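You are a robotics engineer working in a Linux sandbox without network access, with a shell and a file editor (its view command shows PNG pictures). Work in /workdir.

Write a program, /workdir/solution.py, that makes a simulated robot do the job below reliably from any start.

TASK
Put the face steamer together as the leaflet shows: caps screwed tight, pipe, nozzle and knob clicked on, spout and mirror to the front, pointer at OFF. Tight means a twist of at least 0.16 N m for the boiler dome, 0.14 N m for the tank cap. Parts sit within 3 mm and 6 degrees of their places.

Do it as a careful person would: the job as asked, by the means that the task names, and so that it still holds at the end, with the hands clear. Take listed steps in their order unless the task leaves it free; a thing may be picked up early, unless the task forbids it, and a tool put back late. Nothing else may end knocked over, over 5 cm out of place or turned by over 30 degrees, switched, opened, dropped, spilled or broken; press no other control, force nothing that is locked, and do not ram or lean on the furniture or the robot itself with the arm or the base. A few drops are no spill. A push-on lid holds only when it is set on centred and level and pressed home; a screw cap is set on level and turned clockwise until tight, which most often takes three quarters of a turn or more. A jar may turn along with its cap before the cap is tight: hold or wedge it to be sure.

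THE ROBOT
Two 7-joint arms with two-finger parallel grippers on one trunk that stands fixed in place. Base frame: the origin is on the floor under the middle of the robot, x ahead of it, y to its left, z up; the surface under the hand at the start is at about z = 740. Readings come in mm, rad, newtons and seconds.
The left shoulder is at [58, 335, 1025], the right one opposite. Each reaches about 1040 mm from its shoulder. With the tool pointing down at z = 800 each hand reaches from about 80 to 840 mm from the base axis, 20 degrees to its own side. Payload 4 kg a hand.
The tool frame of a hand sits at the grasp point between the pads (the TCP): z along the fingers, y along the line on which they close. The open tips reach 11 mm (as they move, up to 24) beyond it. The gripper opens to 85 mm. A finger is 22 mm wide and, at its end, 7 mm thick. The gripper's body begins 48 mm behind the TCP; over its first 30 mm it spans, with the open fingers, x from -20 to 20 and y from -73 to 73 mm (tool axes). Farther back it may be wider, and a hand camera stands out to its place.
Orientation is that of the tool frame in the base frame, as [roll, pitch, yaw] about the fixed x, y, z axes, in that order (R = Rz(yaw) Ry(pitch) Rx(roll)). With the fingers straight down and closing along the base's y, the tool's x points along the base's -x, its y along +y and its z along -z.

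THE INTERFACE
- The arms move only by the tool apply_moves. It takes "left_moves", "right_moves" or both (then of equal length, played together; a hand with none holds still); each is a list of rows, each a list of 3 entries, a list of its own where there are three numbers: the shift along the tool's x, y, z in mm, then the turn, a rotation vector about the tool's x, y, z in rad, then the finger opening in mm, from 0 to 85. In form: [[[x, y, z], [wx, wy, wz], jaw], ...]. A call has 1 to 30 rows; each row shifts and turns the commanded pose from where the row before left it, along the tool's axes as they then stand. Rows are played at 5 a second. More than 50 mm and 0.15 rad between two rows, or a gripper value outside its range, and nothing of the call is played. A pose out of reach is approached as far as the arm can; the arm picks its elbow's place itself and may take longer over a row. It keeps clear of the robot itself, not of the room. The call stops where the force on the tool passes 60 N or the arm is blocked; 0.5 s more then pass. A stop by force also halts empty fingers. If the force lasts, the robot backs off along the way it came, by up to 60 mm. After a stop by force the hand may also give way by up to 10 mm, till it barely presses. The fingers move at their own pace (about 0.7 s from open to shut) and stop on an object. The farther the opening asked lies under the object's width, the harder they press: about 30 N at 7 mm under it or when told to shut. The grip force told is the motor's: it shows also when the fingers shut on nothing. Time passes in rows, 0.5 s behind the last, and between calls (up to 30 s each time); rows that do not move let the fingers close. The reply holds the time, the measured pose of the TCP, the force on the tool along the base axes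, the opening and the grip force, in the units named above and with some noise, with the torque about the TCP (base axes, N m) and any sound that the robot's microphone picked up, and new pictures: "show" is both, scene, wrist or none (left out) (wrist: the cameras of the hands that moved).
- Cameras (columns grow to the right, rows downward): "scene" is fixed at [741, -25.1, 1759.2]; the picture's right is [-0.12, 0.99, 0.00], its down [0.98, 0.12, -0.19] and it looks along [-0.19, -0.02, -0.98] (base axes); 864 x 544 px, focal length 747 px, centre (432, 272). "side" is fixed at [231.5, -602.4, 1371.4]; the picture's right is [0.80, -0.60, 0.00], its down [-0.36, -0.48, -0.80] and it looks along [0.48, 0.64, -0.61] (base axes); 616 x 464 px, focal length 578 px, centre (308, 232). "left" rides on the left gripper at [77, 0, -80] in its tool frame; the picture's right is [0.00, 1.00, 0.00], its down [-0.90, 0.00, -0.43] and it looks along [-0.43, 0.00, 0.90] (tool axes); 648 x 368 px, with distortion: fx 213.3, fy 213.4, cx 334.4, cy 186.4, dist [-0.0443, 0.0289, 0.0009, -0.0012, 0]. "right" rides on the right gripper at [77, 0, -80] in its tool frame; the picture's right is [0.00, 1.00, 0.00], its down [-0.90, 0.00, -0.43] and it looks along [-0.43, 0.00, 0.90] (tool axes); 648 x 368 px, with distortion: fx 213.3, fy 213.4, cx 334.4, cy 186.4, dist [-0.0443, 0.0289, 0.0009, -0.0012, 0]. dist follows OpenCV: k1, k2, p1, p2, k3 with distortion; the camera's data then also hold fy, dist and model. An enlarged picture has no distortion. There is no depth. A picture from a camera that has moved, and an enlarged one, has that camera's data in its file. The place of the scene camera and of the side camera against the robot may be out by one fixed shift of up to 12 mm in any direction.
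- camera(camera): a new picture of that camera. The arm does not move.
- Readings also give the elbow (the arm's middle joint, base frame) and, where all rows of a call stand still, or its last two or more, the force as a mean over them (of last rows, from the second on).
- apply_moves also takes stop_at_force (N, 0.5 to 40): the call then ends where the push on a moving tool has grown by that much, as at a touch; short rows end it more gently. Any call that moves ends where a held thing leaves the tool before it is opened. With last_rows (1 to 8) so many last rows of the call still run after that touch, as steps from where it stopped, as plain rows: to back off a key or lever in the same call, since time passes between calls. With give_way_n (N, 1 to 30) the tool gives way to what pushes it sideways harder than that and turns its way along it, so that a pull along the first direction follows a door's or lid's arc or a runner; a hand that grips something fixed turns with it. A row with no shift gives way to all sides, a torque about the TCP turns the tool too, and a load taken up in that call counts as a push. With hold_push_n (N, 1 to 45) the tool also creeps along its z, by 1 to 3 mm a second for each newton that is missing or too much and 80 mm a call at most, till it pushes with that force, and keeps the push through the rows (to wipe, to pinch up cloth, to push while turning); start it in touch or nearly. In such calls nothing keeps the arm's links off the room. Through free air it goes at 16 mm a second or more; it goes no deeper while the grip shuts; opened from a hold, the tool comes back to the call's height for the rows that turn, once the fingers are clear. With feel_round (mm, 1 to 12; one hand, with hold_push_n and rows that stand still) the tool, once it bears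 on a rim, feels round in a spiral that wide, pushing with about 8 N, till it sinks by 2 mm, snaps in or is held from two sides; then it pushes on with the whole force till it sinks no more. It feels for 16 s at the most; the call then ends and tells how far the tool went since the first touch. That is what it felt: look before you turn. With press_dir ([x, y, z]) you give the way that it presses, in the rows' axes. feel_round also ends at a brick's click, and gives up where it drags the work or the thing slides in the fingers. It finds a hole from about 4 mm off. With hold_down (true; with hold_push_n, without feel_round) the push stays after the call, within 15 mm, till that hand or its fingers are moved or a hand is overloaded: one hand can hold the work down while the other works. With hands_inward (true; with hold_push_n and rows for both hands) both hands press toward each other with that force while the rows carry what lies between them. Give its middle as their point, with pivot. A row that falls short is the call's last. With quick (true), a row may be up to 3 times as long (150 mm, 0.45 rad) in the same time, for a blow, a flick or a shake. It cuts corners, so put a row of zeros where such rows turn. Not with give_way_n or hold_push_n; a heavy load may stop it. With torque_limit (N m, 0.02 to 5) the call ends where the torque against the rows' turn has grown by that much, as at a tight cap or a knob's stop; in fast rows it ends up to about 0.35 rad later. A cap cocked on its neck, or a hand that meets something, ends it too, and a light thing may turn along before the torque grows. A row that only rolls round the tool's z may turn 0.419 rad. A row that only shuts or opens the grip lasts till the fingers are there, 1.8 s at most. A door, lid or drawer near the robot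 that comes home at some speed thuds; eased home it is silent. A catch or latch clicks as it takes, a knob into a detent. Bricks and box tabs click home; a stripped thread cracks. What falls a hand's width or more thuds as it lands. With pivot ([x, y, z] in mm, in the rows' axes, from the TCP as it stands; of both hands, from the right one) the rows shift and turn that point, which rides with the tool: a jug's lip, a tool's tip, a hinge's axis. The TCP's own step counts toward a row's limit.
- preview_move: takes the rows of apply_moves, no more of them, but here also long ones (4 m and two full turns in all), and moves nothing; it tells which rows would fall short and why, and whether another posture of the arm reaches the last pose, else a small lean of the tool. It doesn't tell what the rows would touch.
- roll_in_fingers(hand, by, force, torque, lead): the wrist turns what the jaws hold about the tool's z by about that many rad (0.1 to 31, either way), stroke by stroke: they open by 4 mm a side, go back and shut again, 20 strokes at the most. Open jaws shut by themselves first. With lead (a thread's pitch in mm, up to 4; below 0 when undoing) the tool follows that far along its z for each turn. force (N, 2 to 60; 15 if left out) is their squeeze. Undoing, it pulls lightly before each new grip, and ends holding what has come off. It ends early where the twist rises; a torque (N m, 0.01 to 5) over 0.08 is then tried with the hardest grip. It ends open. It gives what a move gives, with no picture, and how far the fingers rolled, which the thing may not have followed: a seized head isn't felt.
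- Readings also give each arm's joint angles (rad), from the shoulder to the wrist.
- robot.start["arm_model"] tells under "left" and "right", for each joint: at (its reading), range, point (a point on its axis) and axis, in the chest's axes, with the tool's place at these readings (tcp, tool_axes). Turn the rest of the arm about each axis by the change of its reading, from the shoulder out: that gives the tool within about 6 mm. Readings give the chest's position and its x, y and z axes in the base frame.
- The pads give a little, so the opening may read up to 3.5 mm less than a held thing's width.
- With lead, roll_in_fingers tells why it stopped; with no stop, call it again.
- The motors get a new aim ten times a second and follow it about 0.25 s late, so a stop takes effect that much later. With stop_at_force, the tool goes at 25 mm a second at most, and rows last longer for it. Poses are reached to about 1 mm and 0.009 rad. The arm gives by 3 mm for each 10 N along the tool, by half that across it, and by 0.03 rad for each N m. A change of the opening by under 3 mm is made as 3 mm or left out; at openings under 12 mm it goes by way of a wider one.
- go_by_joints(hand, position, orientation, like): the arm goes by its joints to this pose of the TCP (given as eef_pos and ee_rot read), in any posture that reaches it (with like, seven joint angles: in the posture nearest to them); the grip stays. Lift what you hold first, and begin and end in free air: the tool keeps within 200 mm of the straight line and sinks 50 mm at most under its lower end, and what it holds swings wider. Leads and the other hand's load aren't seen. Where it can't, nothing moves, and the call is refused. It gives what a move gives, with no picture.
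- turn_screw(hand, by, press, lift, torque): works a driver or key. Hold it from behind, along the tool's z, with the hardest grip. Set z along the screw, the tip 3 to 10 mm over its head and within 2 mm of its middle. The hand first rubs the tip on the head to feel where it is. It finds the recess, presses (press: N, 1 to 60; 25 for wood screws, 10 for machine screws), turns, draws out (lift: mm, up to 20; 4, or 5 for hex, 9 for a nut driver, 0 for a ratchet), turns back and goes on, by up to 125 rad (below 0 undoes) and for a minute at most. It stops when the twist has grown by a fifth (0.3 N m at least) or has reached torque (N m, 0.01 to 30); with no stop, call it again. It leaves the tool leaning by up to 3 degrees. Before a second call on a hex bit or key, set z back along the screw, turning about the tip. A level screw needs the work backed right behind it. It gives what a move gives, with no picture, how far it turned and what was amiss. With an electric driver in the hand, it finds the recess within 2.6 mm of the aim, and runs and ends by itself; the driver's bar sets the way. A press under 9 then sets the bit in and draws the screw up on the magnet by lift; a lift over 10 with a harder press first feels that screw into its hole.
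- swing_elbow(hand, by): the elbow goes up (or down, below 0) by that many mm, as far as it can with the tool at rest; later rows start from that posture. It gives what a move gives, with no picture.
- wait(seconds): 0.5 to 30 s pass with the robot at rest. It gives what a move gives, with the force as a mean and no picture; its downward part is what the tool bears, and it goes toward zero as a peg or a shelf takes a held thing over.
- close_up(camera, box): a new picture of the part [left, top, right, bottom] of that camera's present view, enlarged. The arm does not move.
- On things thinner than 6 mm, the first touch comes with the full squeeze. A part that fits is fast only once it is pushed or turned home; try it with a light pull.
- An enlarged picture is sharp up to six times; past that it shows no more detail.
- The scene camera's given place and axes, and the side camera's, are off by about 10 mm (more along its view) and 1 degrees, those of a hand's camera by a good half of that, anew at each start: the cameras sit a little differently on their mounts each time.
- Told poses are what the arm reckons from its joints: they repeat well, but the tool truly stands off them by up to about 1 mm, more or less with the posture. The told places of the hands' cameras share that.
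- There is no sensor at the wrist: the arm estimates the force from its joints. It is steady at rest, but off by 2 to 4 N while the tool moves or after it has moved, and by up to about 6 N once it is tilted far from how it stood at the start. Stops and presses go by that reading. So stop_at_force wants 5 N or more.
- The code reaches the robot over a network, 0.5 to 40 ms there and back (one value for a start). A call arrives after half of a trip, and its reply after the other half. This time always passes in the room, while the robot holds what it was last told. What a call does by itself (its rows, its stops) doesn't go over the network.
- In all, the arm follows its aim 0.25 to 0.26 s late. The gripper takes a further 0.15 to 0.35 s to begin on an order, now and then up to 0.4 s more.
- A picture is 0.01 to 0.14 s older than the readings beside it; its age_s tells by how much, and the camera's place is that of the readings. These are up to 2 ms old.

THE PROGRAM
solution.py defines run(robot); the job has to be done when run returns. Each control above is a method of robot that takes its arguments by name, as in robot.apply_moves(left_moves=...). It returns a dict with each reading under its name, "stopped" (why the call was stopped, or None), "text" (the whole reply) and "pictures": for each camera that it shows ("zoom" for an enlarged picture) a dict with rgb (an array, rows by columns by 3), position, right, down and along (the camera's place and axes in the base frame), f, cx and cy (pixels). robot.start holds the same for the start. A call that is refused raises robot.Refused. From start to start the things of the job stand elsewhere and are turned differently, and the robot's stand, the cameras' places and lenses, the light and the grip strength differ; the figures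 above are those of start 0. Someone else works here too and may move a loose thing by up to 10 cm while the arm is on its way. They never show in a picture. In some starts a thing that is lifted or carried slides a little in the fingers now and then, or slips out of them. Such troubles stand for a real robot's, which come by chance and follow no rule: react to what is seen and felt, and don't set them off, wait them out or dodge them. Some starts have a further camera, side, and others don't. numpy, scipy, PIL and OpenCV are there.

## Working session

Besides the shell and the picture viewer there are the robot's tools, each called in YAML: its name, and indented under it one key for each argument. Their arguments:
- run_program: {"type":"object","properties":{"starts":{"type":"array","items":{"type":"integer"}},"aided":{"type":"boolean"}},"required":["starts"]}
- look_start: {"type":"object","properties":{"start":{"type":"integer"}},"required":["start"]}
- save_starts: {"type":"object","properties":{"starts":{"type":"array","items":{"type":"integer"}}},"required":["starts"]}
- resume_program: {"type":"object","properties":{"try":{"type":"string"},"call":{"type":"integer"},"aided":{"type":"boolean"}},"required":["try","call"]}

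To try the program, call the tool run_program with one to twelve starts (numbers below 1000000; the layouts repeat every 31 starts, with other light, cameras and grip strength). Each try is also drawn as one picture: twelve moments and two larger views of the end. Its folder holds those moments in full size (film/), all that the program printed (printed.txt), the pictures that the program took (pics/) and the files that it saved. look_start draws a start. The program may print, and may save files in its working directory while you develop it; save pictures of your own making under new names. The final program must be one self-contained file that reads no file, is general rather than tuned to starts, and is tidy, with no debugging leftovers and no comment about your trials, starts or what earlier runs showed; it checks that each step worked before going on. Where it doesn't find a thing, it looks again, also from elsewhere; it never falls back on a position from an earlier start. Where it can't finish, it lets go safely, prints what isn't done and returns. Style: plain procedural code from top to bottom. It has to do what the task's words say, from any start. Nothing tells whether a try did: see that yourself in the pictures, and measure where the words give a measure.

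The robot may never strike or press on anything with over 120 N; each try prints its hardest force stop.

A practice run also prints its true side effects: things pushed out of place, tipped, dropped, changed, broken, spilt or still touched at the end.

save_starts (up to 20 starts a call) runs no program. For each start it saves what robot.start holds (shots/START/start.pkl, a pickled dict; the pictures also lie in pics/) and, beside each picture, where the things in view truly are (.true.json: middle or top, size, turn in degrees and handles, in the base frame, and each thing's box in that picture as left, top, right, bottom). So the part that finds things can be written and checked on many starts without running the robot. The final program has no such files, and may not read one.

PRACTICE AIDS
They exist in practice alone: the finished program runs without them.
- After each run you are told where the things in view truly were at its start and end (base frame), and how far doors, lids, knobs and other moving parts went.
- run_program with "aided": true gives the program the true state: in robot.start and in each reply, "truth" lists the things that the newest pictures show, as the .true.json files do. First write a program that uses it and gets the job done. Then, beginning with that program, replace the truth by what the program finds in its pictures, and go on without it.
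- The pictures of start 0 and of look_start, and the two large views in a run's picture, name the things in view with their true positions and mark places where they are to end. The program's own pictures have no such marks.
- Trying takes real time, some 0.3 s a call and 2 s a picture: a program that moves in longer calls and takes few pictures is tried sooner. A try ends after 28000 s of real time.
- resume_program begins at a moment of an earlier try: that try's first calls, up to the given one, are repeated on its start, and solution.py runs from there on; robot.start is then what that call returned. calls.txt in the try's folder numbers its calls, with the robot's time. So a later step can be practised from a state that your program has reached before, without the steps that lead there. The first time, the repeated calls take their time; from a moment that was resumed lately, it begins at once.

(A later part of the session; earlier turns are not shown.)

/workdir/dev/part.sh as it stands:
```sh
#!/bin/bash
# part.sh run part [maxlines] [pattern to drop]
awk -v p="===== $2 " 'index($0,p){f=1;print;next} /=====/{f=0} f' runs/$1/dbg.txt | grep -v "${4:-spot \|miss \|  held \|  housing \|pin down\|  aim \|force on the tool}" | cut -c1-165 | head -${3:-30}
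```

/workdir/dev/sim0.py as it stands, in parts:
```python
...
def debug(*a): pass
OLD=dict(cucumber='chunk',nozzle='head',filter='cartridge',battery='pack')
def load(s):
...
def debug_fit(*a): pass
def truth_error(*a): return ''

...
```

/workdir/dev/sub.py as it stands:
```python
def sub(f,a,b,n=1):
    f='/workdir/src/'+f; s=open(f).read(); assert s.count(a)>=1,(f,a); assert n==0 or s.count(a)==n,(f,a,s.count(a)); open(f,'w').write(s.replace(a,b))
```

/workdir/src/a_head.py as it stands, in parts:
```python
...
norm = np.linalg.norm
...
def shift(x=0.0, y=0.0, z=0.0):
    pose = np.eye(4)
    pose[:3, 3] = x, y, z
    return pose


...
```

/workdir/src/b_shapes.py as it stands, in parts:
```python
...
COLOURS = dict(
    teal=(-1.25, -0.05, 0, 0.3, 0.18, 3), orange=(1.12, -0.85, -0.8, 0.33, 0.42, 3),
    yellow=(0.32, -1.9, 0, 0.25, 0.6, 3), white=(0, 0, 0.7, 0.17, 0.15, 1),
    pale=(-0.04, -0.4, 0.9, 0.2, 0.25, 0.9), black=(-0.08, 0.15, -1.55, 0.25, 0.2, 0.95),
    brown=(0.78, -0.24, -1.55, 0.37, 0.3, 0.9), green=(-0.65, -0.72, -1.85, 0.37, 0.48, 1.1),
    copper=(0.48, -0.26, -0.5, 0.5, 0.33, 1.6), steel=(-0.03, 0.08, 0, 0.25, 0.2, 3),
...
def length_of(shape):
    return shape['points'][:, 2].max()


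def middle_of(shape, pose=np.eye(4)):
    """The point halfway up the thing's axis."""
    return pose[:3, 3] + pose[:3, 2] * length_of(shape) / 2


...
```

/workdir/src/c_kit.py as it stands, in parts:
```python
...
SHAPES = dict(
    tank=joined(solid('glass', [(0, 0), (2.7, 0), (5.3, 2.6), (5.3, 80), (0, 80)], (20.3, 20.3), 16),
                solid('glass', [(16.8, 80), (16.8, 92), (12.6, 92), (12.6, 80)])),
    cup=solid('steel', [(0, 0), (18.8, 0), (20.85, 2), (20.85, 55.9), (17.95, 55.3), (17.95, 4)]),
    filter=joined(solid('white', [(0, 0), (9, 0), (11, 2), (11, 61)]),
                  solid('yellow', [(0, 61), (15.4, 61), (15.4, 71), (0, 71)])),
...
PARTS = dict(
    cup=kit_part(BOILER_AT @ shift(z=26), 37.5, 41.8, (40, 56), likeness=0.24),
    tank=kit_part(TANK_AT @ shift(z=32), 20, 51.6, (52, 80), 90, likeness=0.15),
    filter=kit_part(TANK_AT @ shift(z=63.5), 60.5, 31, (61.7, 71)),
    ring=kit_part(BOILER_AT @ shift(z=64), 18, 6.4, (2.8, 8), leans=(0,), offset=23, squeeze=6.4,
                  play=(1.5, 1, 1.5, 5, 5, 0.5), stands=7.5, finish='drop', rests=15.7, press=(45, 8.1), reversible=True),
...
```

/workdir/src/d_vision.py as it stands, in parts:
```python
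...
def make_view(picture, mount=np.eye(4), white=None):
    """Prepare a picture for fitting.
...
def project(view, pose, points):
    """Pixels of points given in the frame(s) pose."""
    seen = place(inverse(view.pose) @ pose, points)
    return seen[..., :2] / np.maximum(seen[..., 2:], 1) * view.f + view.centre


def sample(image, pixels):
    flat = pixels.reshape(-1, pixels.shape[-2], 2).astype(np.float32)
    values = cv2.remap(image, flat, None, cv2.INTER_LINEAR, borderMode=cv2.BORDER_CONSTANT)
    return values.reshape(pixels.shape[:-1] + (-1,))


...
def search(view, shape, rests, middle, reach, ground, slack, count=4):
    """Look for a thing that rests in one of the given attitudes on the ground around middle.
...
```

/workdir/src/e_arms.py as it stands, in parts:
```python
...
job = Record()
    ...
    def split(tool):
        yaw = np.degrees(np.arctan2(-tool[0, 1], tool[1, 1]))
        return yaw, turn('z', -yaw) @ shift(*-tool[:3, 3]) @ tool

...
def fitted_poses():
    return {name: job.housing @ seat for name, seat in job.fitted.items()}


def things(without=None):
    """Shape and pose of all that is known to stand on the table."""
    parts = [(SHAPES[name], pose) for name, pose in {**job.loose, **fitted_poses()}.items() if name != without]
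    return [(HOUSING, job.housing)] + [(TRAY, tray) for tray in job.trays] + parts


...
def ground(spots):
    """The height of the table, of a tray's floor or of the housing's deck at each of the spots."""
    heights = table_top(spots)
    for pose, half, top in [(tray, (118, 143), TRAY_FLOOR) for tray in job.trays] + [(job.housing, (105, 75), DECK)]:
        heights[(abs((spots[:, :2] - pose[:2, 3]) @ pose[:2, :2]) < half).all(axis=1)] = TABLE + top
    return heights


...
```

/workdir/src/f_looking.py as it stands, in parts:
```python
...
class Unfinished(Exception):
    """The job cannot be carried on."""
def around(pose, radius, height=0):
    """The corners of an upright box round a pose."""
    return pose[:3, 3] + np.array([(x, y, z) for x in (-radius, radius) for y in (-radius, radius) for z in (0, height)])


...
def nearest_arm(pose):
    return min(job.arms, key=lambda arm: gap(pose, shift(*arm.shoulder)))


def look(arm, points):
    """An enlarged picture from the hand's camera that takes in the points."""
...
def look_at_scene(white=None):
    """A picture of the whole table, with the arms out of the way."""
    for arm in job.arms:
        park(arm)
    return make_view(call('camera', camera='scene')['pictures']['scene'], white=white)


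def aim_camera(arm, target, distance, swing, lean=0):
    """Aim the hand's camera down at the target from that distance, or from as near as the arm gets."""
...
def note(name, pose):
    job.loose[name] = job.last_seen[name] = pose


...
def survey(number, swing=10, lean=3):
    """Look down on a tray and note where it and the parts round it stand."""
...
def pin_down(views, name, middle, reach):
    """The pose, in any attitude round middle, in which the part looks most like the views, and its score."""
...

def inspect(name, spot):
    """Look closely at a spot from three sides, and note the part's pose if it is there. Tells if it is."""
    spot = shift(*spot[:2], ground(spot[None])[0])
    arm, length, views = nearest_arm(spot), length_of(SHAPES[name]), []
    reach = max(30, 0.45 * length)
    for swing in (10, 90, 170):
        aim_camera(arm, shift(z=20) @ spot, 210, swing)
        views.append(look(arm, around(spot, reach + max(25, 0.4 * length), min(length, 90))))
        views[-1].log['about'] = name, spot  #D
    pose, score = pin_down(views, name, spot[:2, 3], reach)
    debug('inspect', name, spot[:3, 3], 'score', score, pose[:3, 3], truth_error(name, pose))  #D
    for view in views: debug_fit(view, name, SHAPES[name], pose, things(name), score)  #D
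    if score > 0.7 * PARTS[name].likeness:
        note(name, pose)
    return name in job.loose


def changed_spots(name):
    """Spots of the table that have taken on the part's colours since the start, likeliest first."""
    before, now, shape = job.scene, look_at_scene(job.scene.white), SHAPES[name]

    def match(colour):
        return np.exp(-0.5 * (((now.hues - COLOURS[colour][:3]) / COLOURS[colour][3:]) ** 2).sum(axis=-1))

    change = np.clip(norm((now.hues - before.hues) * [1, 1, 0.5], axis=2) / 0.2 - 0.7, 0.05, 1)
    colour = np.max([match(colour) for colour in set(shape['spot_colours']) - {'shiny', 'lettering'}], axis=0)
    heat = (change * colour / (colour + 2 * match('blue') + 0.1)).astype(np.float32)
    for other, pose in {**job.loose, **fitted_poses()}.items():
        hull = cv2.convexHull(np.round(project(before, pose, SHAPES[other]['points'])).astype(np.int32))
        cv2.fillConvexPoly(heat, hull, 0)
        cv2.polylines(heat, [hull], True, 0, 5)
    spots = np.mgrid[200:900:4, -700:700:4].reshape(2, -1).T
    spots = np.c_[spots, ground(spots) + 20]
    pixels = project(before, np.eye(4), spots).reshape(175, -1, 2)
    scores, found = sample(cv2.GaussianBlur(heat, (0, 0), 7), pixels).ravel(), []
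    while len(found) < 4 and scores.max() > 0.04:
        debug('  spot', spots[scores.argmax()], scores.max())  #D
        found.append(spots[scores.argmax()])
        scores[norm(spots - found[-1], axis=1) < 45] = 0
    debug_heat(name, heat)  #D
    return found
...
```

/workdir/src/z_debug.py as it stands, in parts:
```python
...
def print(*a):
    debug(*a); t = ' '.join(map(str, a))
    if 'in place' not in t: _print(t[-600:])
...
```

```bash
cd /workdir && dev/part.sh 018_start95 vial 22 "xxxx" | cut -c1-220; dev/part.sh 018_start93 dome 70 | tail -48; dev/part.sh 018_start99 dome 24
```

```text
[687 1669] ===== vial real 2946 cpu 404
[687 1669] plan vial right cost 0.0 w 19.6 lean 0 tilt 0->0 tool 0/-0->0/0 wind 45->41 bend 45->63  
[690 1677]    miss [-0.98  3.44 -9.58  0.61 -0.41 -0.23] [0.061, 0.75, -0.347, 1.511, 0.307, 0.937, 2.114]
[690 1677] plan vial right cost 0.4 w 19.6 lean 0 tilt 0->0 tool 0/-0->0/0 wind 75->41 bend 45->63  
[691 1682]    miss [-1.81 -2.    3.84  0.03  0.4  -0.09] [0.098, 0.672, -0.236, 1.623, 0.182, 0.873, 1.695]
[693 1689]    miss [ 5.27  2.87 -6.57  0.09  0.17  0.31] [0.129, 0.735, -0.225, 1.525, 0.187, 0.906, 1.674]
[693 1689] plan vial right cost 0.6 w 19.6 lean 0 tilt 0->0 tool 0/0->0/0 wind 15->41 bend 45->63  
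[694 1693]    miss [ 1.54 -5.27  7.65  0.5  -0.29 -0.09] [-0.058, 0.719, -0.503, 1.63, 0.431, 0.901, 2.532]
[695 1693]   doubt battery 0.22
[697 1700]    miss [-3.86  1.28 -4.9   0.1  -0.4  -0.03] [-0.031, 0.785, -0.497, 1.518, 0.435, 0.942, 2.541]
[697 1700] plan vial right cost 1.2 w 19.6 lean 0 tilt 0->0 tool 0/-0->0/0 wind 105->41 bend 45->63  
[698 1706]    miss [-2.11 -2.63  6.32  0.84  0.68 -0.13] [0.164, 0.663, -0.122, 1.627, 0.077, 0.866, 1.262]
[699 1706]   doubt cap 0.07
[700 1706] missing cap 0.12 true-est [-0.5 -0.7  0.3] tilt 0/0 yaw 0
[702 1711]   spot [ 604. -516.  760.] 0.04
[702 1711]   spot [ 664. -528.  760.] 0.04
[708 1723]   pin down cap 0.04/82 0.05/73 0.04/89 0.07/64 0.08/83 0.05/92 0.05/57 0.05/27 0.07/79 0.05/80 0.04/64 0.05/64 0.05/96
[708 1723] inspect cap [ 604. -516.  740.] score 0.08 [ 603.57 -494.35  758.05] true-est [-78.8 353.7  -1.7] tilt 0/83 yaw 0
[715 1746]   pin down cap 0.50/0 0.48/1 0.19/29 0.22/65 0.50/0 0.35/10 0.34/11 0.50/0 0.50/0 0.16/65 0.50/0 0.49/0 0.24/180
[715 1746] inspect cap [ 511.9  -138.46  744.  ] score 0.50 [ 511.97 -137.94  742.79] true-est [-1.  -1.1  1.2] tilt 0/0 yaw 0
[715 1746] plan vial right cost 1.2 w 19.6 lean 0 tilt 0->0 tool 0/0->0/0 wind 105->41 bend 45->63  
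[717 1756]   doubt cap 0.10
[597 1580]        chose 0.14 w 60.10 true-est [  2.    1.7 -22.7] tilt 174/1 yaw 0
[599 1582]        chose 0.23 w 60.10 true-est [  1.5  -0.1 -17.8] tilt 174/6 yaw 0
[601 1583]        chose 0.22 w 60.10 true-est [  0.7  -1.3 -18.4] tilt 174/9 yaw 0
[603 1585]        chose 0.27 w 59.20 true-est [  1.4   2.  -19.7] tilt 175/5 yaw 0
[605 1586]        chose 0.26 w 59.20 true-est [  0.8   1.5 -18.4] tilt 175/4 yaw 0
[608 1592]        chose 0.32 w 59.20 true-est [ -3.8  13.2 -10.6] tilt 128/53 yaw 0
[610 1596]   set down [ 0.31 -0.45 -1.54 -0.02 -0.27 -0.1 ]
[619 1613] inspect dome [543.92 318.32 744.  ] score 0.57 [550.63 265.29 774.06] true-est [0.7 0.9 0.1] tilt 90/90 yaw 0
[619 1613] plan dome left cost 7.6 w 60.0 lean 30 tilt 90->0 tool 60/-0->-30/0 wind 19->83 bend 66->39  
[621 1628]   doubt tank 0.05
[622 1628] missing tank 0.05 true-est [  11.8 -501.1   24.6] tilt 0/91 yaw -95
[630 1646] inspect tank [524. 208. 744.] score 0.19 [504.78 158.7  768.15] true-est [  13.8 -505.2   28.3] tilt 0/98 yaw -93
[630 1646] plan dome left cost 7.6 w 60.0 lean 30 tilt 90->0 tool 60/-0->-30/0 wind 19->83 bend 66->39  
[632 1660]   doubt tank 0.04
[633 1660] missing tank 0.03 true-est [  13.7 -506.    28.4] tilt 0/98 yaw -92
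[641 1678] inspect tank [524. 208. 744.] score 0.15 [503.54 245.58 762.15] true-est [  14.2 -500.6   25.8] tilt 0/87 yaw 88
[641 1678] plan dome left cost 7.6 w 60.0 lean 30 tilt 90->0 tool 60/-0->-30/0 wind 19->83 bend 66->39  
[643 1693]   doubt tank 0.08
[644 1693] missing tank 0.06 true-est [  14.3 -500.9   25.8] tilt 0/87 yaw 89
[652 1711] inspect tank [524. 208. 744.] score 0.15 [505.52 182.54 764.51] true-est [ -33.5 -485.5   25.1] tilt 0/90 yaw 176
[652 1711] plan dome left cost 7.6 w 60.0 lean 30 tilt 90->0 tool 60/-0->-30/0 wind 19->83 bend 66->39  
[654 1726]   doubt tank 0.05
[655 1726] missing tank 0.06 true-est [ -36.2 -489.    25.2] tilt 0/90 yaw 175
[663 1744] inspect tank [524. 212. 744.] score 0.24 [507.17 159.35 772.41] true-est [  13.  -504.5   30.4] tilt 0/106 yaw 86
[663 1744] plan dome left cost 7.6 w 60.0 lean 30 tilt 90->0 tool 60/-0->-30/0 wind 19->83 bend 66->39  
[665 1758]   doubt tank 0.08
[666 1758] missing tank 0.08 true-est [  12.4 -504.6   30.4] tilt 0/106 yaw 84
[674 1776] inspect tank [524. 208. 744.] score 0.15 [506.42 182.4  764.56] true-est [ -34.4 -485.3   25. ] tilt 0/89 yaw -4
[674 1776] plan dome left cost 7.6 w 60.0 lean 30 tilt 90->0 tool 60/-0->-30/0 wind 19->83 bend 66->39  
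[676 1790]   doubt tank 0.05
[677 1790] missing tank 0.05 true-est [ -36.5 -488.9   25.1] tilt 0/90 yaw -8
[685 1807] inspect tank [524. 208. 744.] score 0.13 [565.17 179.19 781.92] true-est [  -1.2 -478.3    8.8] tilt 0/91 yaw -4
[685 1807] plan dome left cost 7.6 w 60.0 lean 30 tilt 90->0 tool 60/-0->-30/0 wind 19->83 bend 66->39  
[687 1822]   doubt tank 0.02
[688 1822] missing tank 0.01 true-est [  -1.2 -478.     8.8] tilt 0/91 yaw -5
[696 1839] inspect tank [524. 208. 744.] score 0.17 [566.73 186.77 772.12] true-est [  -3.3 -485.9   25. ] tilt 0/99 yaw 177
[696 1839] plan dome left cost 7.6 w 60.0 lean 30 tilt 90->0 tool 60/-0->-30/0 wind 19->83 bend 66->39  
[698 1854]   doubt tank 0.05
[699 1854] missing tank 0.05 true-est [  -3.5 -489.4   25.2] tilt 0/99 yaw 173
[707 1871] inspect tank [524. 208. 744.] score 0.17 [566.87 186.64 771.31] true-est [  -3.5 -485.9   25.9] tilt 0/99 yaw 177
[707 1871] plan dome left cost 7.6 w 60.0 lean 30 tilt 90->0 tool 60/-0->-30/0 wind 19->83 bend 66->39  
[709 1886]   doubt tank 0.05
[710 1886] missing tank 0.05 true-est [  -3.5 -488.1   26.1] tilt 0/99 yaw 173
[718 1904] inspect tank [524. 208. 744.] score 0.19 [504.5  245.12 766.27] true-est [  11.6 -500.2   23.4] tilt 0/90 yaw -94
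[718 1904] plan dome left cost 7.6 w 60.0 lean 30 tilt 90->0 tool 60/-0->-30/0 wind 19->83 bend 66->39  
[720 1918]   doubt tank 0.14
[721 1918] missing tank 0.13 true-est [  11.2 -500.4   23.4] tilt 0/90 yaw -95
[729 1935] inspect tank [524. 208. 744.] score 0.14 [507.99 161.34 769.28] true-est [  12.  -508.2   22.9] tilt 0/93 yaw 86
[449 1232] ===== dome real 2247 cpu 360
[449 1232] plan dome left cost 0.1 w 60.0 lean 0 tilt 0->0 tool -0/-0->0/0 wind 42->59 bend 40->66  
[454 1244]   hover 0.54 [-0.37 -0.08  0.18  0.   -0.03  0.  ] true-est [ 0.5  0.4 -0.5] tilt 0/0 yaw 0
[457 1250]   grip 60.00 30.20 [-0.05  0.76 -0.84 -0.23  0.05 -0.31]
[459 1252]    ! DROPPED dome [540.72 294.12 780.62]
[469 1272] inspect dome [896. 196. 740.] score 0.14 [875.89 223.4  769.98] true-est [-341.9  132.    13.9] tilt 0/91 yaw 0
[469 1272] plan dome left cost 17.1 w 60.0 lean -115 tilt 91->90 tool 20/-30->25/10 wind 63->76 bend 36->33 staged 
[471 1288]   doubt dome 0.08
[472 1288] missing dome 0.08 true-est [-342.3  132.1   13.9] tilt 0/91 yaw 0
[480 1308] inspect dome [896. 196. 740.] score 0.13 [876.29 209.72 769.92] true-est [-340.6  145.8   13. ] tilt 0/90 yaw 0
[486 1333] inspect dome [877.87 183.96 740.  ] score 0.14 [834.44 179.2  761.67] true-est [-324.3  136.7   -8.5] tilt 0/41 yaw 0
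[492 1357] inspect dome [796. 164. 740.] score 0.14 [793.5  142.11 774.58] true-est [-290.   173.9  -14. ] tilt 0/55 yaw 0
[492 1357] plan dome left cost 14.5 w 60.0 lean 85 tilt 55->90 tool -30/8->5/10 wind 42->30 bend 44->51 staged 
[497 1380]   hover 0.22 [-1.6   0.76 -0.91  0.57  0.67  0.46] true-est [-289.8  175.6  -13.8] tilt 0/56 yaw 0
[510 1408] inspect dome [896. 196. 740.] score 0.15 [876.23 223.47 769.14] true-est [-342.2  132.    14.5] tilt 0/91 yaw 0
[510 1408] plan dome left cost 17.0 w 60.0 lean -115 tilt 91->90 tool 21/-29->25/10 wind 64->76 bend 37->33 staged 
[512 1424]   doubt dome 0.10
[513 1424] missing dome 0.09 true-est [-345.6  129.9   14.4] tilt 0/91 yaw 0
[521 1444] inspect dome [896. 196. 740.] score 0.14 [877.78 219.38 765.18] true-est [-342.4  136.1   18.1] tilt 0/90 yaw 0
[521 1444] plan dome left cost 19.3 w 60.0 lean -125 tilt 90->90 tool 29/-32->34/10 wind 42->52 bend 44->37 staged 
[523 1461]   doubt dome 0.11
[524 1461] missing dome 0.09 true-est [-342.3  135.8   18.2] tilt 0/90 yaw 0
[532 1481] inspect dome [896. 196. 740.] score 0.12 [820.94 188.31 762.64] true-est [-318.9  123.9    0.6] tilt 0/60 yaw 0
[538 1504] inspect dome [878.35 179.88 740.  ] score 0.16 [828.38 180.13 764.22] true-est [-318.2  135.7  -11.1] tilt 0/41 yaw 0
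```

```bash
cd /workdir && grep -c "miss \[" runs/018_*/dbg.txt runs/017_*/dbg.txt; python3 - <<'E'
import re,glob,numpy as np
for f in sorted(glob.glob('/workdir/runs/01[78]_*/dbg.txt')):
    M=[(int(m[1]),np.linalg.norm(np.array(m[2].split(),float)[:3])) for m in re.finditer(r'\[(\d+) \d+\]\s+miss \[(.*?)\]',open(f).read())]
    big=[(c,round(d)) for c,d in M if d>3]
    print(f.split('/')[-2],len(M),len(big),big[:12])
E
sed -n 686,692p runs/018_start95/calls.txt | cut -c1-200
```

```text
runs/018_start100/dbg.txt:77
runs/018_start93/dbg.txt:133
runs/018_start94/dbg.txt:83
runs/018_start95/dbg.txt:102
runs/018_start96/dbg.txt:95
runs/018_start97/dbg.txt:103
runs/018_start98/dbg.txt:85
runs/018_start99/dbg.txt:113
018_start100 77 17 [(40, 17), (79, 226), (336, 270), (384, 147), (429, 78), (467, 206), (538, 184), (596, 9), (597, 5), (599, 8), (600, 6), (603, 4)]
018_start93 133 18 [(41, 182), (103, 73), (144, 198), (166, 3), (282, 3), (408, 202), (458, 47), (496, 201), (541, 78), (817, 150), (852, 9), (853, 5)]
018_start94 83 17 [(39, 4), (85, 279), (185, 36), (277, 41), (391, 199), (439, 149), (484, 41), (522, 302), (609, 226), (652, 9), (653, 4), (655, 6)]
018_start95 102 19 [(40, 5), (86, 178), (190, 22), (450, 141), (515, 182), (553, 87), (591, 287), (654, 99), (690, 10), (691, 5), (693, 9), (694, 9)]
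018_start96 95 14 [(55, 159), (94, 257), (385, 266), (434, 170), (472, 188), (528, 240), (592, 292), (641, 12), (642, 11), (675, 244), (720, 143), (870, 106)]
018_start97 103 15 [(41, 5), (87, 97), (157, 168), (169, 3), (219, 78), (601, 169), (639, 211), (685, 88), (742, 177), (830, 301), (880, 62), (944, 125)]
018_start98 85 18 [(39, 157), (85, 273), (143, 169), (215, 78), (316, 5), (361, 219), (423, 87), (484, 50), (548, 217), (621, 298), (684, 3), (720, 3)]
018_start99 113 17 [(42, 155), (52, 4), (65, 8), (67, 63), (69, 112), (110, 6), (115, 6), (117, 4), (314, 187), (374, 5), (460, 276), (775, 8)]
686 1669.3 s apply_moves
687 1669.3 s close_up
688 1673.8 s apply_moves
689 1673.9 s close_up
690 1677.2 s apply_moves
691 1681.6 s apply_moves
692 1681.6 s close_upgrep: runs/017_*/dbg.txt: No such file or directory
```

```bash
cd /workdir && grep "miss \[" runs/018_start95/dbg.txt | awk -F'[][]' '$2+0>600' | head -40 | cut -c1-150; python3 - <<'E'
import pickle,numpy as np
np.set_printoptions(precision=2,suppress=True,linewidth=200)
L=pickle.load(open('/workdir/runs/018_start95/log.pkl','rb'))
J=L['joints']; print(len(J))
E
grep -n "^\[6[678]. " runs/018_start95/dbg.txt | cut -c1-170 | tail -24
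```

```text
[603 1480]    miss [ 0.55  1.03  0.64 -0.09 -0.    0.41] [-0.024, 0.511, 0.052, 1.599, -0.03, 1.033, 1.52]
[605 1484]    miss [ 0.55 -0.78 -0.36 -0.21  0.17 -0.21] [0.12, 0.599, 0.41, 1.482, -0.258, 1.112, 0.368]
[654 1605]    miss [ 19.13  85.39 -47.08   2.96   0.04 -15.21] [0.581, 0.766, -0.016, 1.194, -0.028, 0.976, 0.182]
[658 1618]    miss [ 0.73 -0.47  1.94  0.49 -0.   -0.05] [0.269, 0.899, -0.489, 0.948, 0.391, 1.374, 2.756]
[660 1622]    miss [ 0.04  0.46  0.14 -0.09  0.52 -0.05] [0.435, 0.974, -0.215, 0.714, 0.171, 1.463, 1.456]
[664 1642]    miss [ 0.16 -0.47 -0.6   0.28 -0.39 -0.17] [0.262, 0.955, -0.468, 1.009, 0.41, 1.248, 2.658]
[672 1654]    miss [-0.94  0.16  1.26  0.2   0.11  0.19] [0.614, 1.031, -0.347, 0.841, 0.309, 1.309, 1.868]
[690 1677]    miss [-0.98  3.44 -9.58  0.61 -0.41 -0.23] [0.061, 0.75, -0.347, 1.511, 0.307, 0.937, 2.114]
[691 1682]    miss [-1.81 -2.    3.84  0.03  0.4  -0.09] [0.098, 0.672, -0.236, 1.623, 0.182, 0.873, 1.695]
[693 1689]    miss [ 5.27  2.87 -6.57  0.09  0.17  0.31] [0.129, 0.735, -0.225, 1.525, 0.187, 0.906, 1.674]
[694 1693]    miss [ 1.54 -5.27  7.65  0.5  -0.29 -0.09] [-0.058, 0.719, -0.503, 1.63, 0.431, 0.901, 2.532]
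[697 1700]    miss [-3.86  1.28 -4.9   0.1  -0.4  -0.03] [-0.031, 0.785, -0.497, 1.518, 0.435, 0.942, 2.541]
[698 1706]    miss [-2.11 -2.63  6.32  0.84  0.68 -0.13] [0.164, 0.663, -0.122, 1.627, 0.077, 0.866, 1.262]
[721 1765]    miss [ 0.43 -0.32  0.84  0.38  0.17  0.37] [-0.325, 0.794, -0.038, 1.07, 0.035, 1.283, 2.939]
[723 1770]    miss [ 0.59 -0.46 -0.16  0.02 -0.   -0.56] [-0.159, 0.892, 0.265, 0.876, -0.208, 1.393, 1.635]
[728 1788]    miss [ 0.07  0.3   1.84  0.32 -0.29  0.04] [0.199, 0.494, -0.319, 1.67, 0.185, 1.002, 2.798]
[746 1838]    miss [-0.77  0.36  1.74  0.09 -0.11  0.15] [0.239, 0.49, -0.257, 1.667, 0.143, 1.002, 2.834]
[757 1866]    miss [-0.43  1.04  0.64  0.09  0.17 -0.26] [-0.307, 0.794, 0.0, 1.068, 0.0, 1.285, 2.969]
[761 1874]    miss [ 0.55  0.13  0.94  0.09 -0.11 -0.12] [-0.173, 1.035, 0.517, 0.614, -0.442, 1.559, 0.328]
[764 1888]    miss [-1.04  0.85  0.74  0.09  0.    0.16] [0.213, 0.496, -0.298, 1.66, 0.169, 1.012, 2.812]
[775 1915]    miss [ 0.8  -0.07  0.64 -0.32 -0.    0.08] [-0.34, 0.644, -0.03, 1.36, 0.014, 1.138, 2.955]
[782 1938]    miss [ 0.88 -0.48  0.44 -0.09  0.17 -0.01] [0.216, 0.49, -0.284, 1.665, 0.154, 1.011, 2.829]
[784 1942]    miss [ 0.69 -0.04  1.04  0.09 -0.   -0.41] [0.515, 0.546, 0.059, 1.539, -0.035, 1.058, 1.545]
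[786 1946]    miss [-0.7   0.38 -0.76 -0.09 -0.    0.14] [0.672, 0.639, 0.445, 1.415, -0.284, 1.15, 0.396]
[818 2038]    miss [ 0.93  0.03  1.24 -0.09  0.   -0.13] [0.211, 0.492, -0.293, 1.669, 0.161, 1.005, 2.822]
[836 2090]    miss [-1.65  0.35  0.44  0.09  0.29  0.33] [0.208, 0.501, -0.305, 1.651, 0.171, 1.021, 2.806]
[854 2141]    miss [-0.91  0.27  2.64  0.38  0.17  0.28] [0.248, 0.494, -0.248, 1.66, 0.147, 1.009, 2.827]
[858 2149]    miss [0.04 0.82 1.14 0.32 0.17 0.15] [0.658, 0.639, 0.429, 1.417, -0.283, 1.145, 0.398]
[860 2160]    miss [-0.71  0.08 -1.27 -0.18 -0.03  0.22] [0.36, 0.644, 0.166, 1.628, -0.127, 0.876, 1.422]
[865 2169]    miss [ 0.05  0.67 -0.76 -0.21  0.11 -0.03] [-0.284, 0.787, 0.056, 1.075, -0.045, 1.281, 2.995]
[867 2173]    miss [-0.51 -0.95  0.34 -0.09 -0.17 -0.05] [-0.124, 0.895, 0.356, 0.888, -0.276, 1.395, 1.663]
[872 2192]    miss [-0.33 -0.52  2.14  0.32 -0.29  0.17] [0.253, 0.485, -0.236, 1.674, 0.138, 0.995, 2.84]
[883 2220]    miss [ 0.15 -1.08  0.34 -0.09  0.17  0.14] [-0.298, 0.789, 0.028, 1.075, -0.024, 1.281, 2.981]
[890 2243]    miss [-0.91 -0.19  1.64 -0.15 -0.17  0.16] [0.23, 0.489, -0.262, 1.667, 0.143, 1.0, 2.838]
[901 2270]    miss [ 0.21 -0.32  1.34  0.21  0.11 -0.03] [-0.284, 0.789, 0.051, 1.079, -0.035, 1.278, 2.99]
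[908 2292]    miss [ 0.75 -0.92  1.04  0.09 -0.11 -0.08] [0.246, 0.483, -0.243, 1.672, 0.136, 1.002, 2.847]
[919 2320]    miss [ 0.1  -1.17  0.24 -0.32  0.11  0.37] [-0.309, 0.789, 0.01, 1.075, -0.014, 1.279, 2.972]
[923 2328]    miss [-0.08 -0.08 -1.06  0.03  0.    0.34] [-0.161, 1.037, 0.56, 0.616, -0.475, 1.566, 0.332]
[926 2342]    miss [ 0.79 -0.98 -0.76  0.03 -0.06  0.15] [0.223, 0.485, -0.274, 1.667, 0.15, 1.009, 2.831]
[932 2360]    miss [-0.34  0.46  0.82 -0.06  0.19 -0.01] [0.349, 0.648, 0.152, 1.63, -0.122, 0.873, 1.422]
1726
445:[667 1645]   hover 0.65 [ 0.37 -0.22 -0.01 -0.01  0.02 -0.08] true-est [-1.2 -0.1  0.3] tilt 0/0 yaw 0
446:[670 1649]   grip 27.60 22.20 [-0.1  -0.67  0.29 -0.17 -0.11 -0.07]
447:[672 1654]    miss [-0.94  0.16  1.26  0.2   0.11  0.19] [0.614, 1.031, -0.347, 0.841, 0.309, 1.309, 1.868]
448:[673 1654]   held 0.64 [ 0.26  0.08 -0.04  0.04  0.46 -0.09]
449:[673 1654]   held 0.74 [ 0.75  0.08 -0.62  0.04  0.42  0.  ]
450:[673 1654]        chose 0.74 w 27.60 true-est [-1.8 -0.1  0.7] tilt 1/1 yaw -0
451:[673 1654]   housing 0.61 [ 0.83  1.19 -0.1  -0.   -0.    0.15]
452:[675 1655]   held 0.70 [-0.06 -0.19 -0.01  0.03  0.03  0.08]
453:[675 1655]   held 0.71 [-0.15 -0.2   0.12  0.02  0.03  0.09]
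454:[675 1655]        chose 0.71 w 27.60 true-est [-1.   0.3  0.1] tilt 0/0 yaw -0
455:[675 1655]   housing 0.69 [ 0.23  0.11  0.01 -0.    0.   -0.02]
456:[676 1657]   aim [ 0.44  0.07 18.94 -0.16 -0.28 -0.23]
457:[679 1660]    ! stopped in row 5 (right hand): the force on the tool changed by as much as was asked
458:[679 1660]   down [ 0.18  0.19  0.74 -0.11 -0.17  0.29] [-1.8, -0.8, 0.2]
459:[680 1660]   held 0.60 [-0.04 -0.1   0.02 -0.   -0.    0.09]
460:[680 1660]   held 0.62 [-0.4  -0.07  0.44  0.03  0.19  0.08]
461:[680 1660]        chose 0.62 w 27.60 true-est [-1.1 -0.3 -0.3] tilt 1/0 yaw -1
462:[684 1667]    ! heard: snap | stopped in row 12 (right hand): the force on the tool changed by as much as was asked
463:[684 1667]   press [-1.23  0.68  0.08  0.03 -0.52  0.08] [-1.6, -1.1, 0.9]
464:[687 1669]   housing 0.59 [-0.24  0.23  0.15 -0.    0.01 -0.03]
465:[687 1669]   check 0.54/0.54 [ 0.12  0.02 -0.09  0.08  0.24 -0.64] [ 0.05  0.    0.01  0.23  0.58 -0.54] true-est [-1.6 -0.6 -0.3] tilt 0/0 yaw -1
466:[687 1669] The knob is in place.
467:[687 1669] ===== vial real 2946 cpu 404
468:[687 1669] plan vial right cost 0.0 w 19.6 lean 0 tilt 0->0 tool 0/-0->0/0 wind 45->41 bend 45->63  
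```

```bash
cd /workdir && python3 - <<'E'
import re,glob,numpy as np,os
for d in sorted(glob.glob('/workdir/runs/01[678]_*')):
    f=d+'/dbg.txt' if os.path.exists(d+'/dbg.txt') else d+'/printed.txt'
    step='';out=[]
    for l in open(f):
        m=re.search(r'===== (\w+)',l)
        if m: step=m[1]
        m=re.search(r'\[(\d+) \d+\]\s+miss \[(.*?)\]',l)
        if m:
            e=np.linalg.norm(np.array(m[2].split(),float)[:3])
            if 3.5<e<25: out.append('%s:%s:%.0f'%(step,m[1],e))
    print(d.split('/')[-1],' '.join(out))
E
sed -n 684,700p runs/018_start95/calls.txt | cut -c1-100 | tr '\n' ';'
```

```text
016_start34 
016_start35 
017_start63 
017_start65 
017_start66 
017_start70 
017_start71 
017_start72 
017_start73 
017_start74 
017_start75 
017_start76 
017_start77 
017_start78 
018_start100 cup:40:17 vial:596:9 vial:597:5 vial:599:8 vial:600:6 vial:603:4
018_start93 vial:852:9 vial:853:5 vial:855:7 vial:856:4 mirror:1250:6
018_start94 cup:39:4 vial:652:9 vial:653:4 vial:655:6
018_start95 cup:40:5 tank:190:22 vial:690:10 vial:691:5 vial:693:9 vial:694:9 vial:697:6 vial:698:7 battery:1024:4 pipe:1059:16
018_start96 vial:641:12 vial:642:11
018_start97 cup:41:5
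018_start98 basket:316:5
018_start99 cup:52:4 cup:65:8 cup:110:6 cup:115:6 cup:117:4 filter:374:5 dome:775:8
684 1667.0 s apply_moves;685 1667.8 s apply_moves;686 1669.3 s apply_moves;687 1669.3 s close_up;688 1673.8 s apply_moves;689 1673.9 s close_up;690 1677.2 s apply_moves;691 1681.6 s apply_moves;692 1681.6 s close_up;693 1689.0 s apply_moves;694 1692.7 s apply_moves;695 1692.7 s close_up;696 1693.0 s close_up;697 1700.1 s apply_moves;698 1706.3 s apply_moves;699 1706.3 s close_up;700 1706.6 s close_up;
```

```bash
cd /workdir && cp -r src src_v3 && cat > /tmp/edit1.py <<'E'
exec(open('dev/sub.py').read())
s=open('src/f_looking.py').read()
a=s.index('def inspect(name, spot):')
new='''def inspect(name, spot):
    """Look closely at a spot from three sides. Returns the part's likeliest pose there, and its score."""
    spot = shift(*spot[:2], ground(spot[None])[0])
    arm, length, views = nearest_arm(spot), length_of(SHAPES[name]), []
    reach = max(30, 0.45 * length)
    for swing in (10, 90, 170):
        aim_camera(arm, shift(z=20) @ spot, 210, swing)
        views.append(look(arm, around(spot, reach + max(25, 0.4 * length), min(length, 90))))
        views[-1].log['about'] = name, spot  #D
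    pose, score = pin_down(views, name, spot[:2, 3], reach)
    debug('inspect', name, spot[:3, 3], 'score', score, pose[:3, 3], truth_error(name, pose))  #D
    for view in views: debug_fit(view, name, SHAPES[name], pose, things(name), score)  #D
    return pose, score


def uncovered(poses, border):
    """A mask of the scene picture that is zero on and round the parts at these poses."""
    mask = np.ones(job.scene.size[::-1], np.float32)
    for name, pose in poses.items():
        hull = cv2.convexHull(np.round(project(job.scene, pose, SHAPES[name]['points'])).astype(np.int32))
        cv2.fillConvexPoly(mask, hull, 0)
        cv2.polylines(mask, [hull], True, 0, border)
    return mask


def paint_out_parts():
    """Turn the first scene picture into one of the bare table and trays."""
    bare, hues = uncovered(job.loose, 13), job.scene.hues
    filling = cv2.GaussianBlur(hues * bare[..., None], (0, 0), 12) / (cv2.GaussianBlur(bare, (0, 0), 12)[..., None] + 1e-9)
    job.scene.hues = np.where(bare[..., None], hues, filling)


def strange_spots(name, expected):
    """Spots where something unaccounted for shows the part's colours, likeliest first."""
    now = look_at_scene(job.scene.white)

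    def match(colour):
        return np.exp(-0.5 * (((now.hues - COLOURS[colour][:3]) / COLOURS[colour][3:]) ** 2).sum(axis=-1))

    change = np.clip(norm((now.hues - job.scene.hues) * [1, 1, 0.5], axis=2) / 0.2 - 0.7, 0.05, 1)
    colour = np.max([match(colour) for colour in set(SHAPES[name]['spot_colours']) - {'shiny', 'lettering'}], axis=0)
    heat = change * (0.1 + colour / (colour + 2 * match('blue') + 0.1)) * uncovered({**job.loose, **fitted_poses()}, 5)
    spots = np.mgrid[200:960:4, -700:700:4].reshape(2, -1).T
    spots = np.c_[spots, ground(spots) + 20]
    pixels = project(job.scene, np.eye(4), spots).reshape(190, -1, 2)
    scores, found = sample(cv2.GaussianBlur(heat.astype(np.float32), (0, 0), 7), pixels).ravel(), []
    if expected is not None:
        scores *= 1 / (1 + (norm((spots - expected)[:, :2], axis=1) / 170) ** 2)
    while len(found) < 6 and scores.max() > 0.01:
        debug('  spot', spots[scores.argmax()], scores.max())  #D
        found.append(spots[scores.argmax()])
        scores[norm(spots - found[-1], axis=1) < 45] = 0
    debug_heat(name, heat)  #D
    return found


def hunt(name, first=None):
    """Find a part that has been moved or has fallen, beginning at a spot if one is given. Tells if it was found."""
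    part, sightings = PARTS[name], [] if first is None else [inspect(name, first)]

    def best():
        return max(sightings, key=lambda sighting: sighting[1], default=(None, 0))

    if best()[1] < 1.6 * part.likeness:
        known = [middle_of(SHAPES[name], poses[name]) for poses in (job.lost_at, job.last_seen) if name in poses]
        spots = strange_spots(name, known[0] if known else None)
        spots = spots[:2] + known + spots[2:]
        for number, spot in enumerate(spots):
            if all(norm((spot - earlier)[:2]) > 15 for earlier in spots[:number]):
                sightings.append(inspect(name, spot))
            if best()[1] > (1.6 if number < 3 else 1.2) * part.likeness:
                break
    if best()[1] > 0.7 * part.likeness:
        note(name, best()[0])
    return name in job.loose


def find_parts(wanted):
    """Make sure of the wanted part's place, and look for any other that has gone from its own."""
    for (swing, lean), number in product(((70, 0), (30, 20)), range(len(job.trays))):
        if wanted not in job.last_seen:
            survey(number, swing, lean)
    for name in PARTS:
        if name not in job.loose and name not in job.fitted and (name == wanted or name in job.last_seen):
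            if not hunt(name) and not (name == wanted and hunt(name)):
                job.last_seen.pop(name, None)
    if wanted not in job.loose:
        raise Unfinished(f'the {wanted} was not found')
'''
open('src/f_looking.py','w').write(s[:a]+new)
E
python3 /tmp/edit1.py; cat > dev/t_spots.py <<'E'
exec(open('/workdir/dev/sim0.py').read())
import os,re
from multiprocessing import Pool
def debug_heat(n,h): job.heat=h
def one(d):
    L=pickle.load(open(d+'/log.pkl','rb')); pic,pose=L['scene']; out=[]
    txt=open(d+'/dbg.txt' if os.path.exists(d+'/dbg.txt') else d+'/printed.txt').read()
    H=sorted((int(f.split('_')[-2]),f.split('_')[-1][:-4]) for f in glob.glob(d+'/heat_*.png'))
    S=sorted(glob.glob(d+'/pics/*_scene.png'),key=lambda f:int(f.split('/')[-1].split('_')[0]))[2:]
    if len(S)!=len(H): return [d+' mismatch %d %d'%(len(S),len(H))]
    job.scene=make_view({**pic,'rgb':cv2.imdecode(pic['rgb'],1)}); job.scene.pose=pose
    st=pickle.loads(L['states']['cup'])['job']; vars(job).update(st); start=dict(job.loose); paint_out_parts(); seen=set()
    for (c,name),f in zip(H,S):
        v=next((v for v in L['views'] if v['call']>c),None)
        if v is None: continue
        t=v['truth'].get(OLD.get(name,name)); tc=np.array(t['centre'],float)
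        key=(name,tuple((tc/10).round()))
        if key in seen: continue
        seen.add(key)
        vars(job).update(housing=v['housing'],loose={k:p for k,p in v['loose'].items() if np.linalg.norm(middle_of(SHAPES[k],p)-v['truth'][OLD.get(k,k)]['centre'])<30},fitted=dict(v['fitted']),trays=v['trays'])
        rgb=cv2.imread(f)[...,::-1]
        globals()['look_at_scene']=lambda w: make_view({**pic,'rgb':rgb},white=w)
        m=[m for m in re.finditer(r'\[(\d+) \d+\]\s+! DROPPED %s \[(.*?)\]'%name,txt) if int(m[1])<c]
        exp=np.array(m[-1][2].split(),float) if m else start[name][:3,3]
        sc=[]; globals()['debug']=lambda *a: sc.append(a[2])
        sp=strange_spots(name,exp); ds=[norm((s-tc)[:2]) for s in sp]
        k=next((i for i,x in enumerate(ds) if x<max(30,0.45*length_of(SHAPES[name]))),-1)
        out.append('%s %s@%d rank %d err %.0f  score %.2f other %.2f  from expected %.0f tilt %s'%(d[-9:],name,c,k,ds[k] if ds else -1,sc[k] if k>=0 else 0,max([s for i,s in enumerate(sc) if i!=k and ds[i]>70]+[0]),norm((exp-tc)[:2]),t.get('tilt')))
        if k: cv2.imwrite('/tmp/h_%s_%d.png'%(d[-2:],c),np.hstack([rgb[...,::-1],np.dstack([(job.heat*230).clip(0,255).astype(np.uint8)]*3)]))
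    return out
with Pool(4) as p: R=sum(p.map(one,sys.argv[1:]),[])
print(len(R)); 
for r in R:
    if 'rank 0' not in r or float(r.split('score')[1].split()[0])<1.5*float(r.split('other')[1].split()[0]): print(r)
print('errs',sorted(int(r.split('err')[1].split()[0]) for r in R if 'rank 0' in r)[-15:])
print('dist',sorted(int(r.split('expected')[1].split()[0]) for r in R if 'rank' in r)[-15:])
E
export OMP_NUM_THREADS=1 OPENBLAS_NUM_THREADS=1; nproc; time python3 dev/t_spots.py runs/01[678]_*
```

```text
1
117
runs/016_start34 mismatch 16 1
runs/016_start35 mismatch 16 0
7_start75 nozzle@426 rank 0 err 11  score 0.11 other 0.10  from expected 474 tilt 93
8_start94 mirror@980 rank 0 err 46  score 0.10 other 0.07  from expected 63 tilt 95
8_start95 knob@656 rank 0 err 7  score 0.37 other 0.29  from expected 102 tilt 0
8_start98 knob@550 rank 3 err 8  score 0.27 other 0.35  from expected 124 tilt 0
8_start98 vial@664 rank -1 err 234  score 0.00 other 0.21  from expected 264 tilt 0
errs [16, 17, 17, 18, 20, 23, 24, 25, 37, 42, 43, 46, 46, 46, 54]
dist [123, 124, 130, 133, 149, 155, 160, 187, 200, 201, 201, 206, 220, 264, 474]
real	0m12.600s
user	0m20.889s
sys	0m2.430s
```

```bash
cd /workdir && python3 -c "
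import cv2,numpy as np
a=cv2.imread('/tmp/h_98_550.png');b=cv2.imread('/tmp/h_98_664.png')
cv2.imwrite('/tmp/a.png',cv2.resize(np.vstack([a,b]),None,fx=.8,fy=.8))"; dev/part.sh 018_start98 vial 16
```

```text
[611 1388] ===== vial real 2527 cpu 285
[611 1388] plan vial right cost 12.8 w 19.4 lean 45 tilt 91->0 tool 45/-9->-45/0 wind 33->142 bend 42->82 staged 
[615 1405]   hover 0.28 [-0.06 -0.32 -0.04  0.18 -0.03  0.13] true-est [ 0.8  0.  -0.2] tilt 90/91 yaw 0
[618 1410]   grip 20.00 23.50 [ 0.65 -0.24 -0.22  0.29 -0.03 -0.07]
[620 1414]    ! DROPPED vial [ 579.21 -180.51  779.71]
[630 1433] inspect vial [ 280. -532.  740.] score 0 [0. 0. 0.] true-est [ 575. -223.  730.] tilt 90/0 yaw 0
[637 1451] inspect vial [ 601.22 -249.03  744.  ] score 0.21 [ 591.17 -205.59  755.25] true-est [ 0.8 -0.4 -0.8] tilt 90/91 yaw 0
[637 1451] plan vial right cost 13.0 w 19.4 lean 45 tilt 91->0 tool 45/-11->-45/0 wind 31->142 bend 44->82 staged 
[641 1472]   hover 0.42 [ 0.02 -0.47  0.07 -0.1  -0.23  0.11] true-est [ 1.  -0.3 -0.3] tilt 90/91 yaw 0
[644 1477]   grip 19.60 17.10 [-0.4   0.22 -0.2  -0.08  0.08  0.36]
[647 1485]        chose 0.65 w 19.60 true-est [0.5 0.2 0.1] tilt 1/1 yaw 0
[649 1489]   set down [ 0.41  0.85  0.75 -0.15 -0.22 -0.17]
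[659 1511] inspect vial [423.6   32.96 740.  ] score 0.17 [423.53  34.1  739.46] true-est [ 0.6 -1.2  0.5] tilt 0/0 yaw 0
[659 1511] plan vial left cost 0.0 w 19.6 lean 0 tilt 0->0 tool -0/-0->0/0 wind 39->43 bend 38->61  
[661 1524]   doubt vial 0.17
[662 1524] missing vial 0.13 true-est [ 0.3 -1.6  0.1] tilt 0/0 yaw 0
```

View /tmp/a.png

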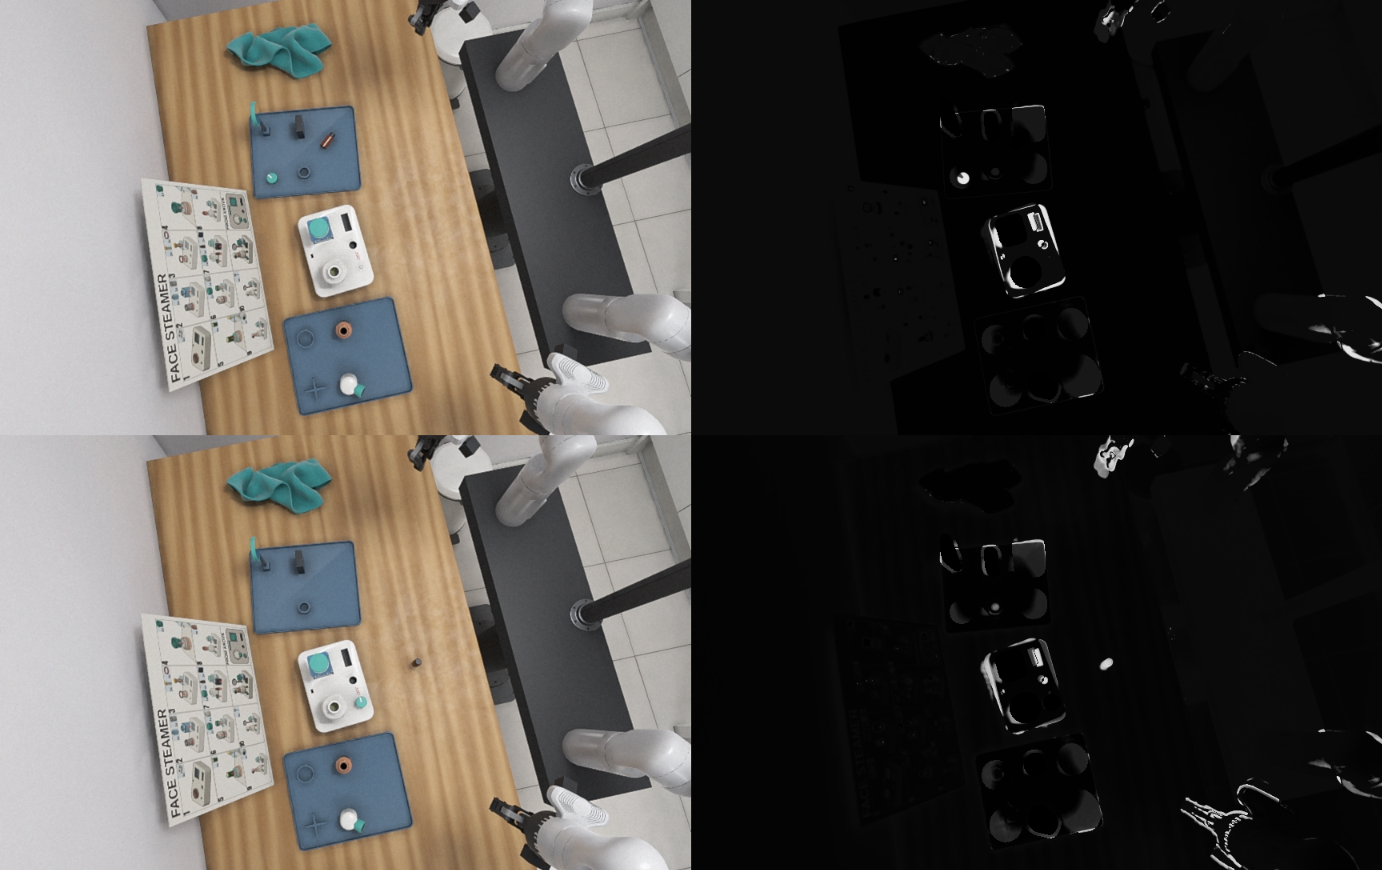

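```bash
cd /workdir && cat runs/018_*/dbg.txt | grep "   ! " | grep -v DROPPED | sed 's/^\[[0-9 ]*\] *! //; s/[0-9.]\+/N/g' | cut -c1-150 | sort | uniq -c | sort -rn | head -20; for f in runs/018_*/dbg.txt; do grep -B2 -A2 "left the tool\|held thing" $f | cut -c1-140 | head -12; done | head -50
```

```text
     55 stopped in row N (right hand): the force on the tool changed by as much as was asked
     31 stopped in row N (left hand): the force on the tool changed by as much as was asked
     16 heard: snap
      8 stopped in row N (left hand): the torque grew by the amount asked
      6 stopped in row N (right hand): the torque grew by the amount asked
      6 heard: thud
      4 right hand out of reach, approached as far as the arm can: row N (row N: the arm would meet the other arm; short by N mm and N rad)
      3 stopped in row N (right hand): the held thing left the tool
      2 stopped in row N (left hand): the held thing left the tool
      2 left hand out of reach, approached as far as the arm can: row N (row N: the arm would meet the other arm; short by N mm and N rad)
      2 heard: snap | stopped in row N (left hand): the force on the tool changed by as much as was asked
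      1 right hand out of reach, approached as far as the arm can: row N (row N: joint N, N at its end (N is at the shoulder); short by N mm and N rad)
      1 heard: snap, snap
      1 heard: snap | stopped in row N (right hand): the force on the tool changed by as much as was asked
      1 heard: pop | stopped in row N (left hand): the held thing left the tool
[722 1752]   hover 0.29 [-0.51 -0.25  0.88 -0.02  0.05  0.  ] true-est [-1.2  0.5 -0.1] tilt 0/0 yaw 0
[724 1756]    ! stopped in row 8 (right hand): the force on the tool changed by as much as was asked
[726 1758]    ! stopped in row 3 (right hand): the held thing left the tool
[728 1763]   spot [264. 452. 760.] 0.41
[728 1763]   spot [296. 420. 760.] 0.33
[256 653] plan tank left cost 21.7 w 51.2 lean -85 tilt 94->90 tool -9/5->-5/0 wind 111->165 bend 45->39 staged 
[260 671]   hover 0.17 [ 4.18  1.36  2.98  1.22 -1.85 -0.12] true-est [   9.6 -506.9   28.5] tilt 0/95 yaw -87
[263 678]    ! stopped in row 1 (left hand): the held thing left the tool
[263 678]   grip 43.60 0.70 [-0.75  0.82 -0.58 -0.18 -0.19  0.03]
[267 685]   spot [524. 268. 764.] 0.27
[1043 2690]    ! heard: snap
[1043 2690]   press [-0.09 -0.29  2.28 -0.28 -0.08  0.27] [-4.5, 1.4, 22.0]
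[1044 2691]    ! heard: pop | stopped in row 3 (left hand): the held thing left the tool
[1046 2692]   housing 0.60 [-0.08  0.15 -0.12 -0.    0.   -0.1 ]
[1046 2692]   check 0.48/0.48 [-0.23 -0.04  0.65 -0.18 -0.17 -0.  ] [-0.16 -0.05  0.92 -0.17 -0.07 -0.  ] true-est [-0.7  0.7  1.1] tilt 0/0
[924 2174]    ! heard: snap
[924 2174]   press [-0.34 -1.28  0.72  0.09 -0.17  0.1 ] [-3.9, 3.9, 21.1]
[925 2176]    ! stopped in row 3 (left hand): the held thing left the tool
[927 2177]   housing 0.63 [ 0.13 -0.15  0.11 -0.01 -0.    0.  ]
[927 2177]   check 0.41/0.42 [ 0.15  0.23  0.29  0.27  0.04 -0.  ] [0.15 0.37 0.55 0.26 0.03 0.  ] true-est [ 0.8 -1.2 -0.2] tilt 0/0 yaw 0
[65 171]    miss [-0.94  1.37 -7.35  0.11 -0.17 -0.24] [0.291, 1.227, -0.408, 0.613, 0.641, 1.002, 2.524]
[65 171] plan cup left cost 17.8 w 55.9 lean -45 tilt 90->90 tool -44/-0->25/-0 wind 68->43 bend 34->54 staged 
[66 179]    ! stopped in row 5 (right hand): the held thing left the tool
[67 185]    ! left hand out of reach, approached as far as the arm can: row 25 (row 25: the arm would meet the other arm; short by 26.0 mm a
[67 185]    miss [ 20.18  41.53 -42.82   0.98   5.87  -2.84] [0.258, 1.047, -0.763, 1.121, 1.367, 0.916, 1.775]
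--
[1034 2920]   hover 0.27 [-0.21 -0.14  0.45  0.03  0.03 -0.31] true-est [ 0.1 -0.4 -0.3] tilt 0/0 yaw -180
[1037 2926]   grip 46.10 37.30 [-0.09 -0.7  -0.61 -0.27  0.07  0.05]
[1038 2927]    ! stopped in row 4 (right hand): the held thing left the tool
[1042 2935]   spot [ 828. -164.  760.] 0.24
[1042 2935]   spot [536. -80. 812.] 0.19
```

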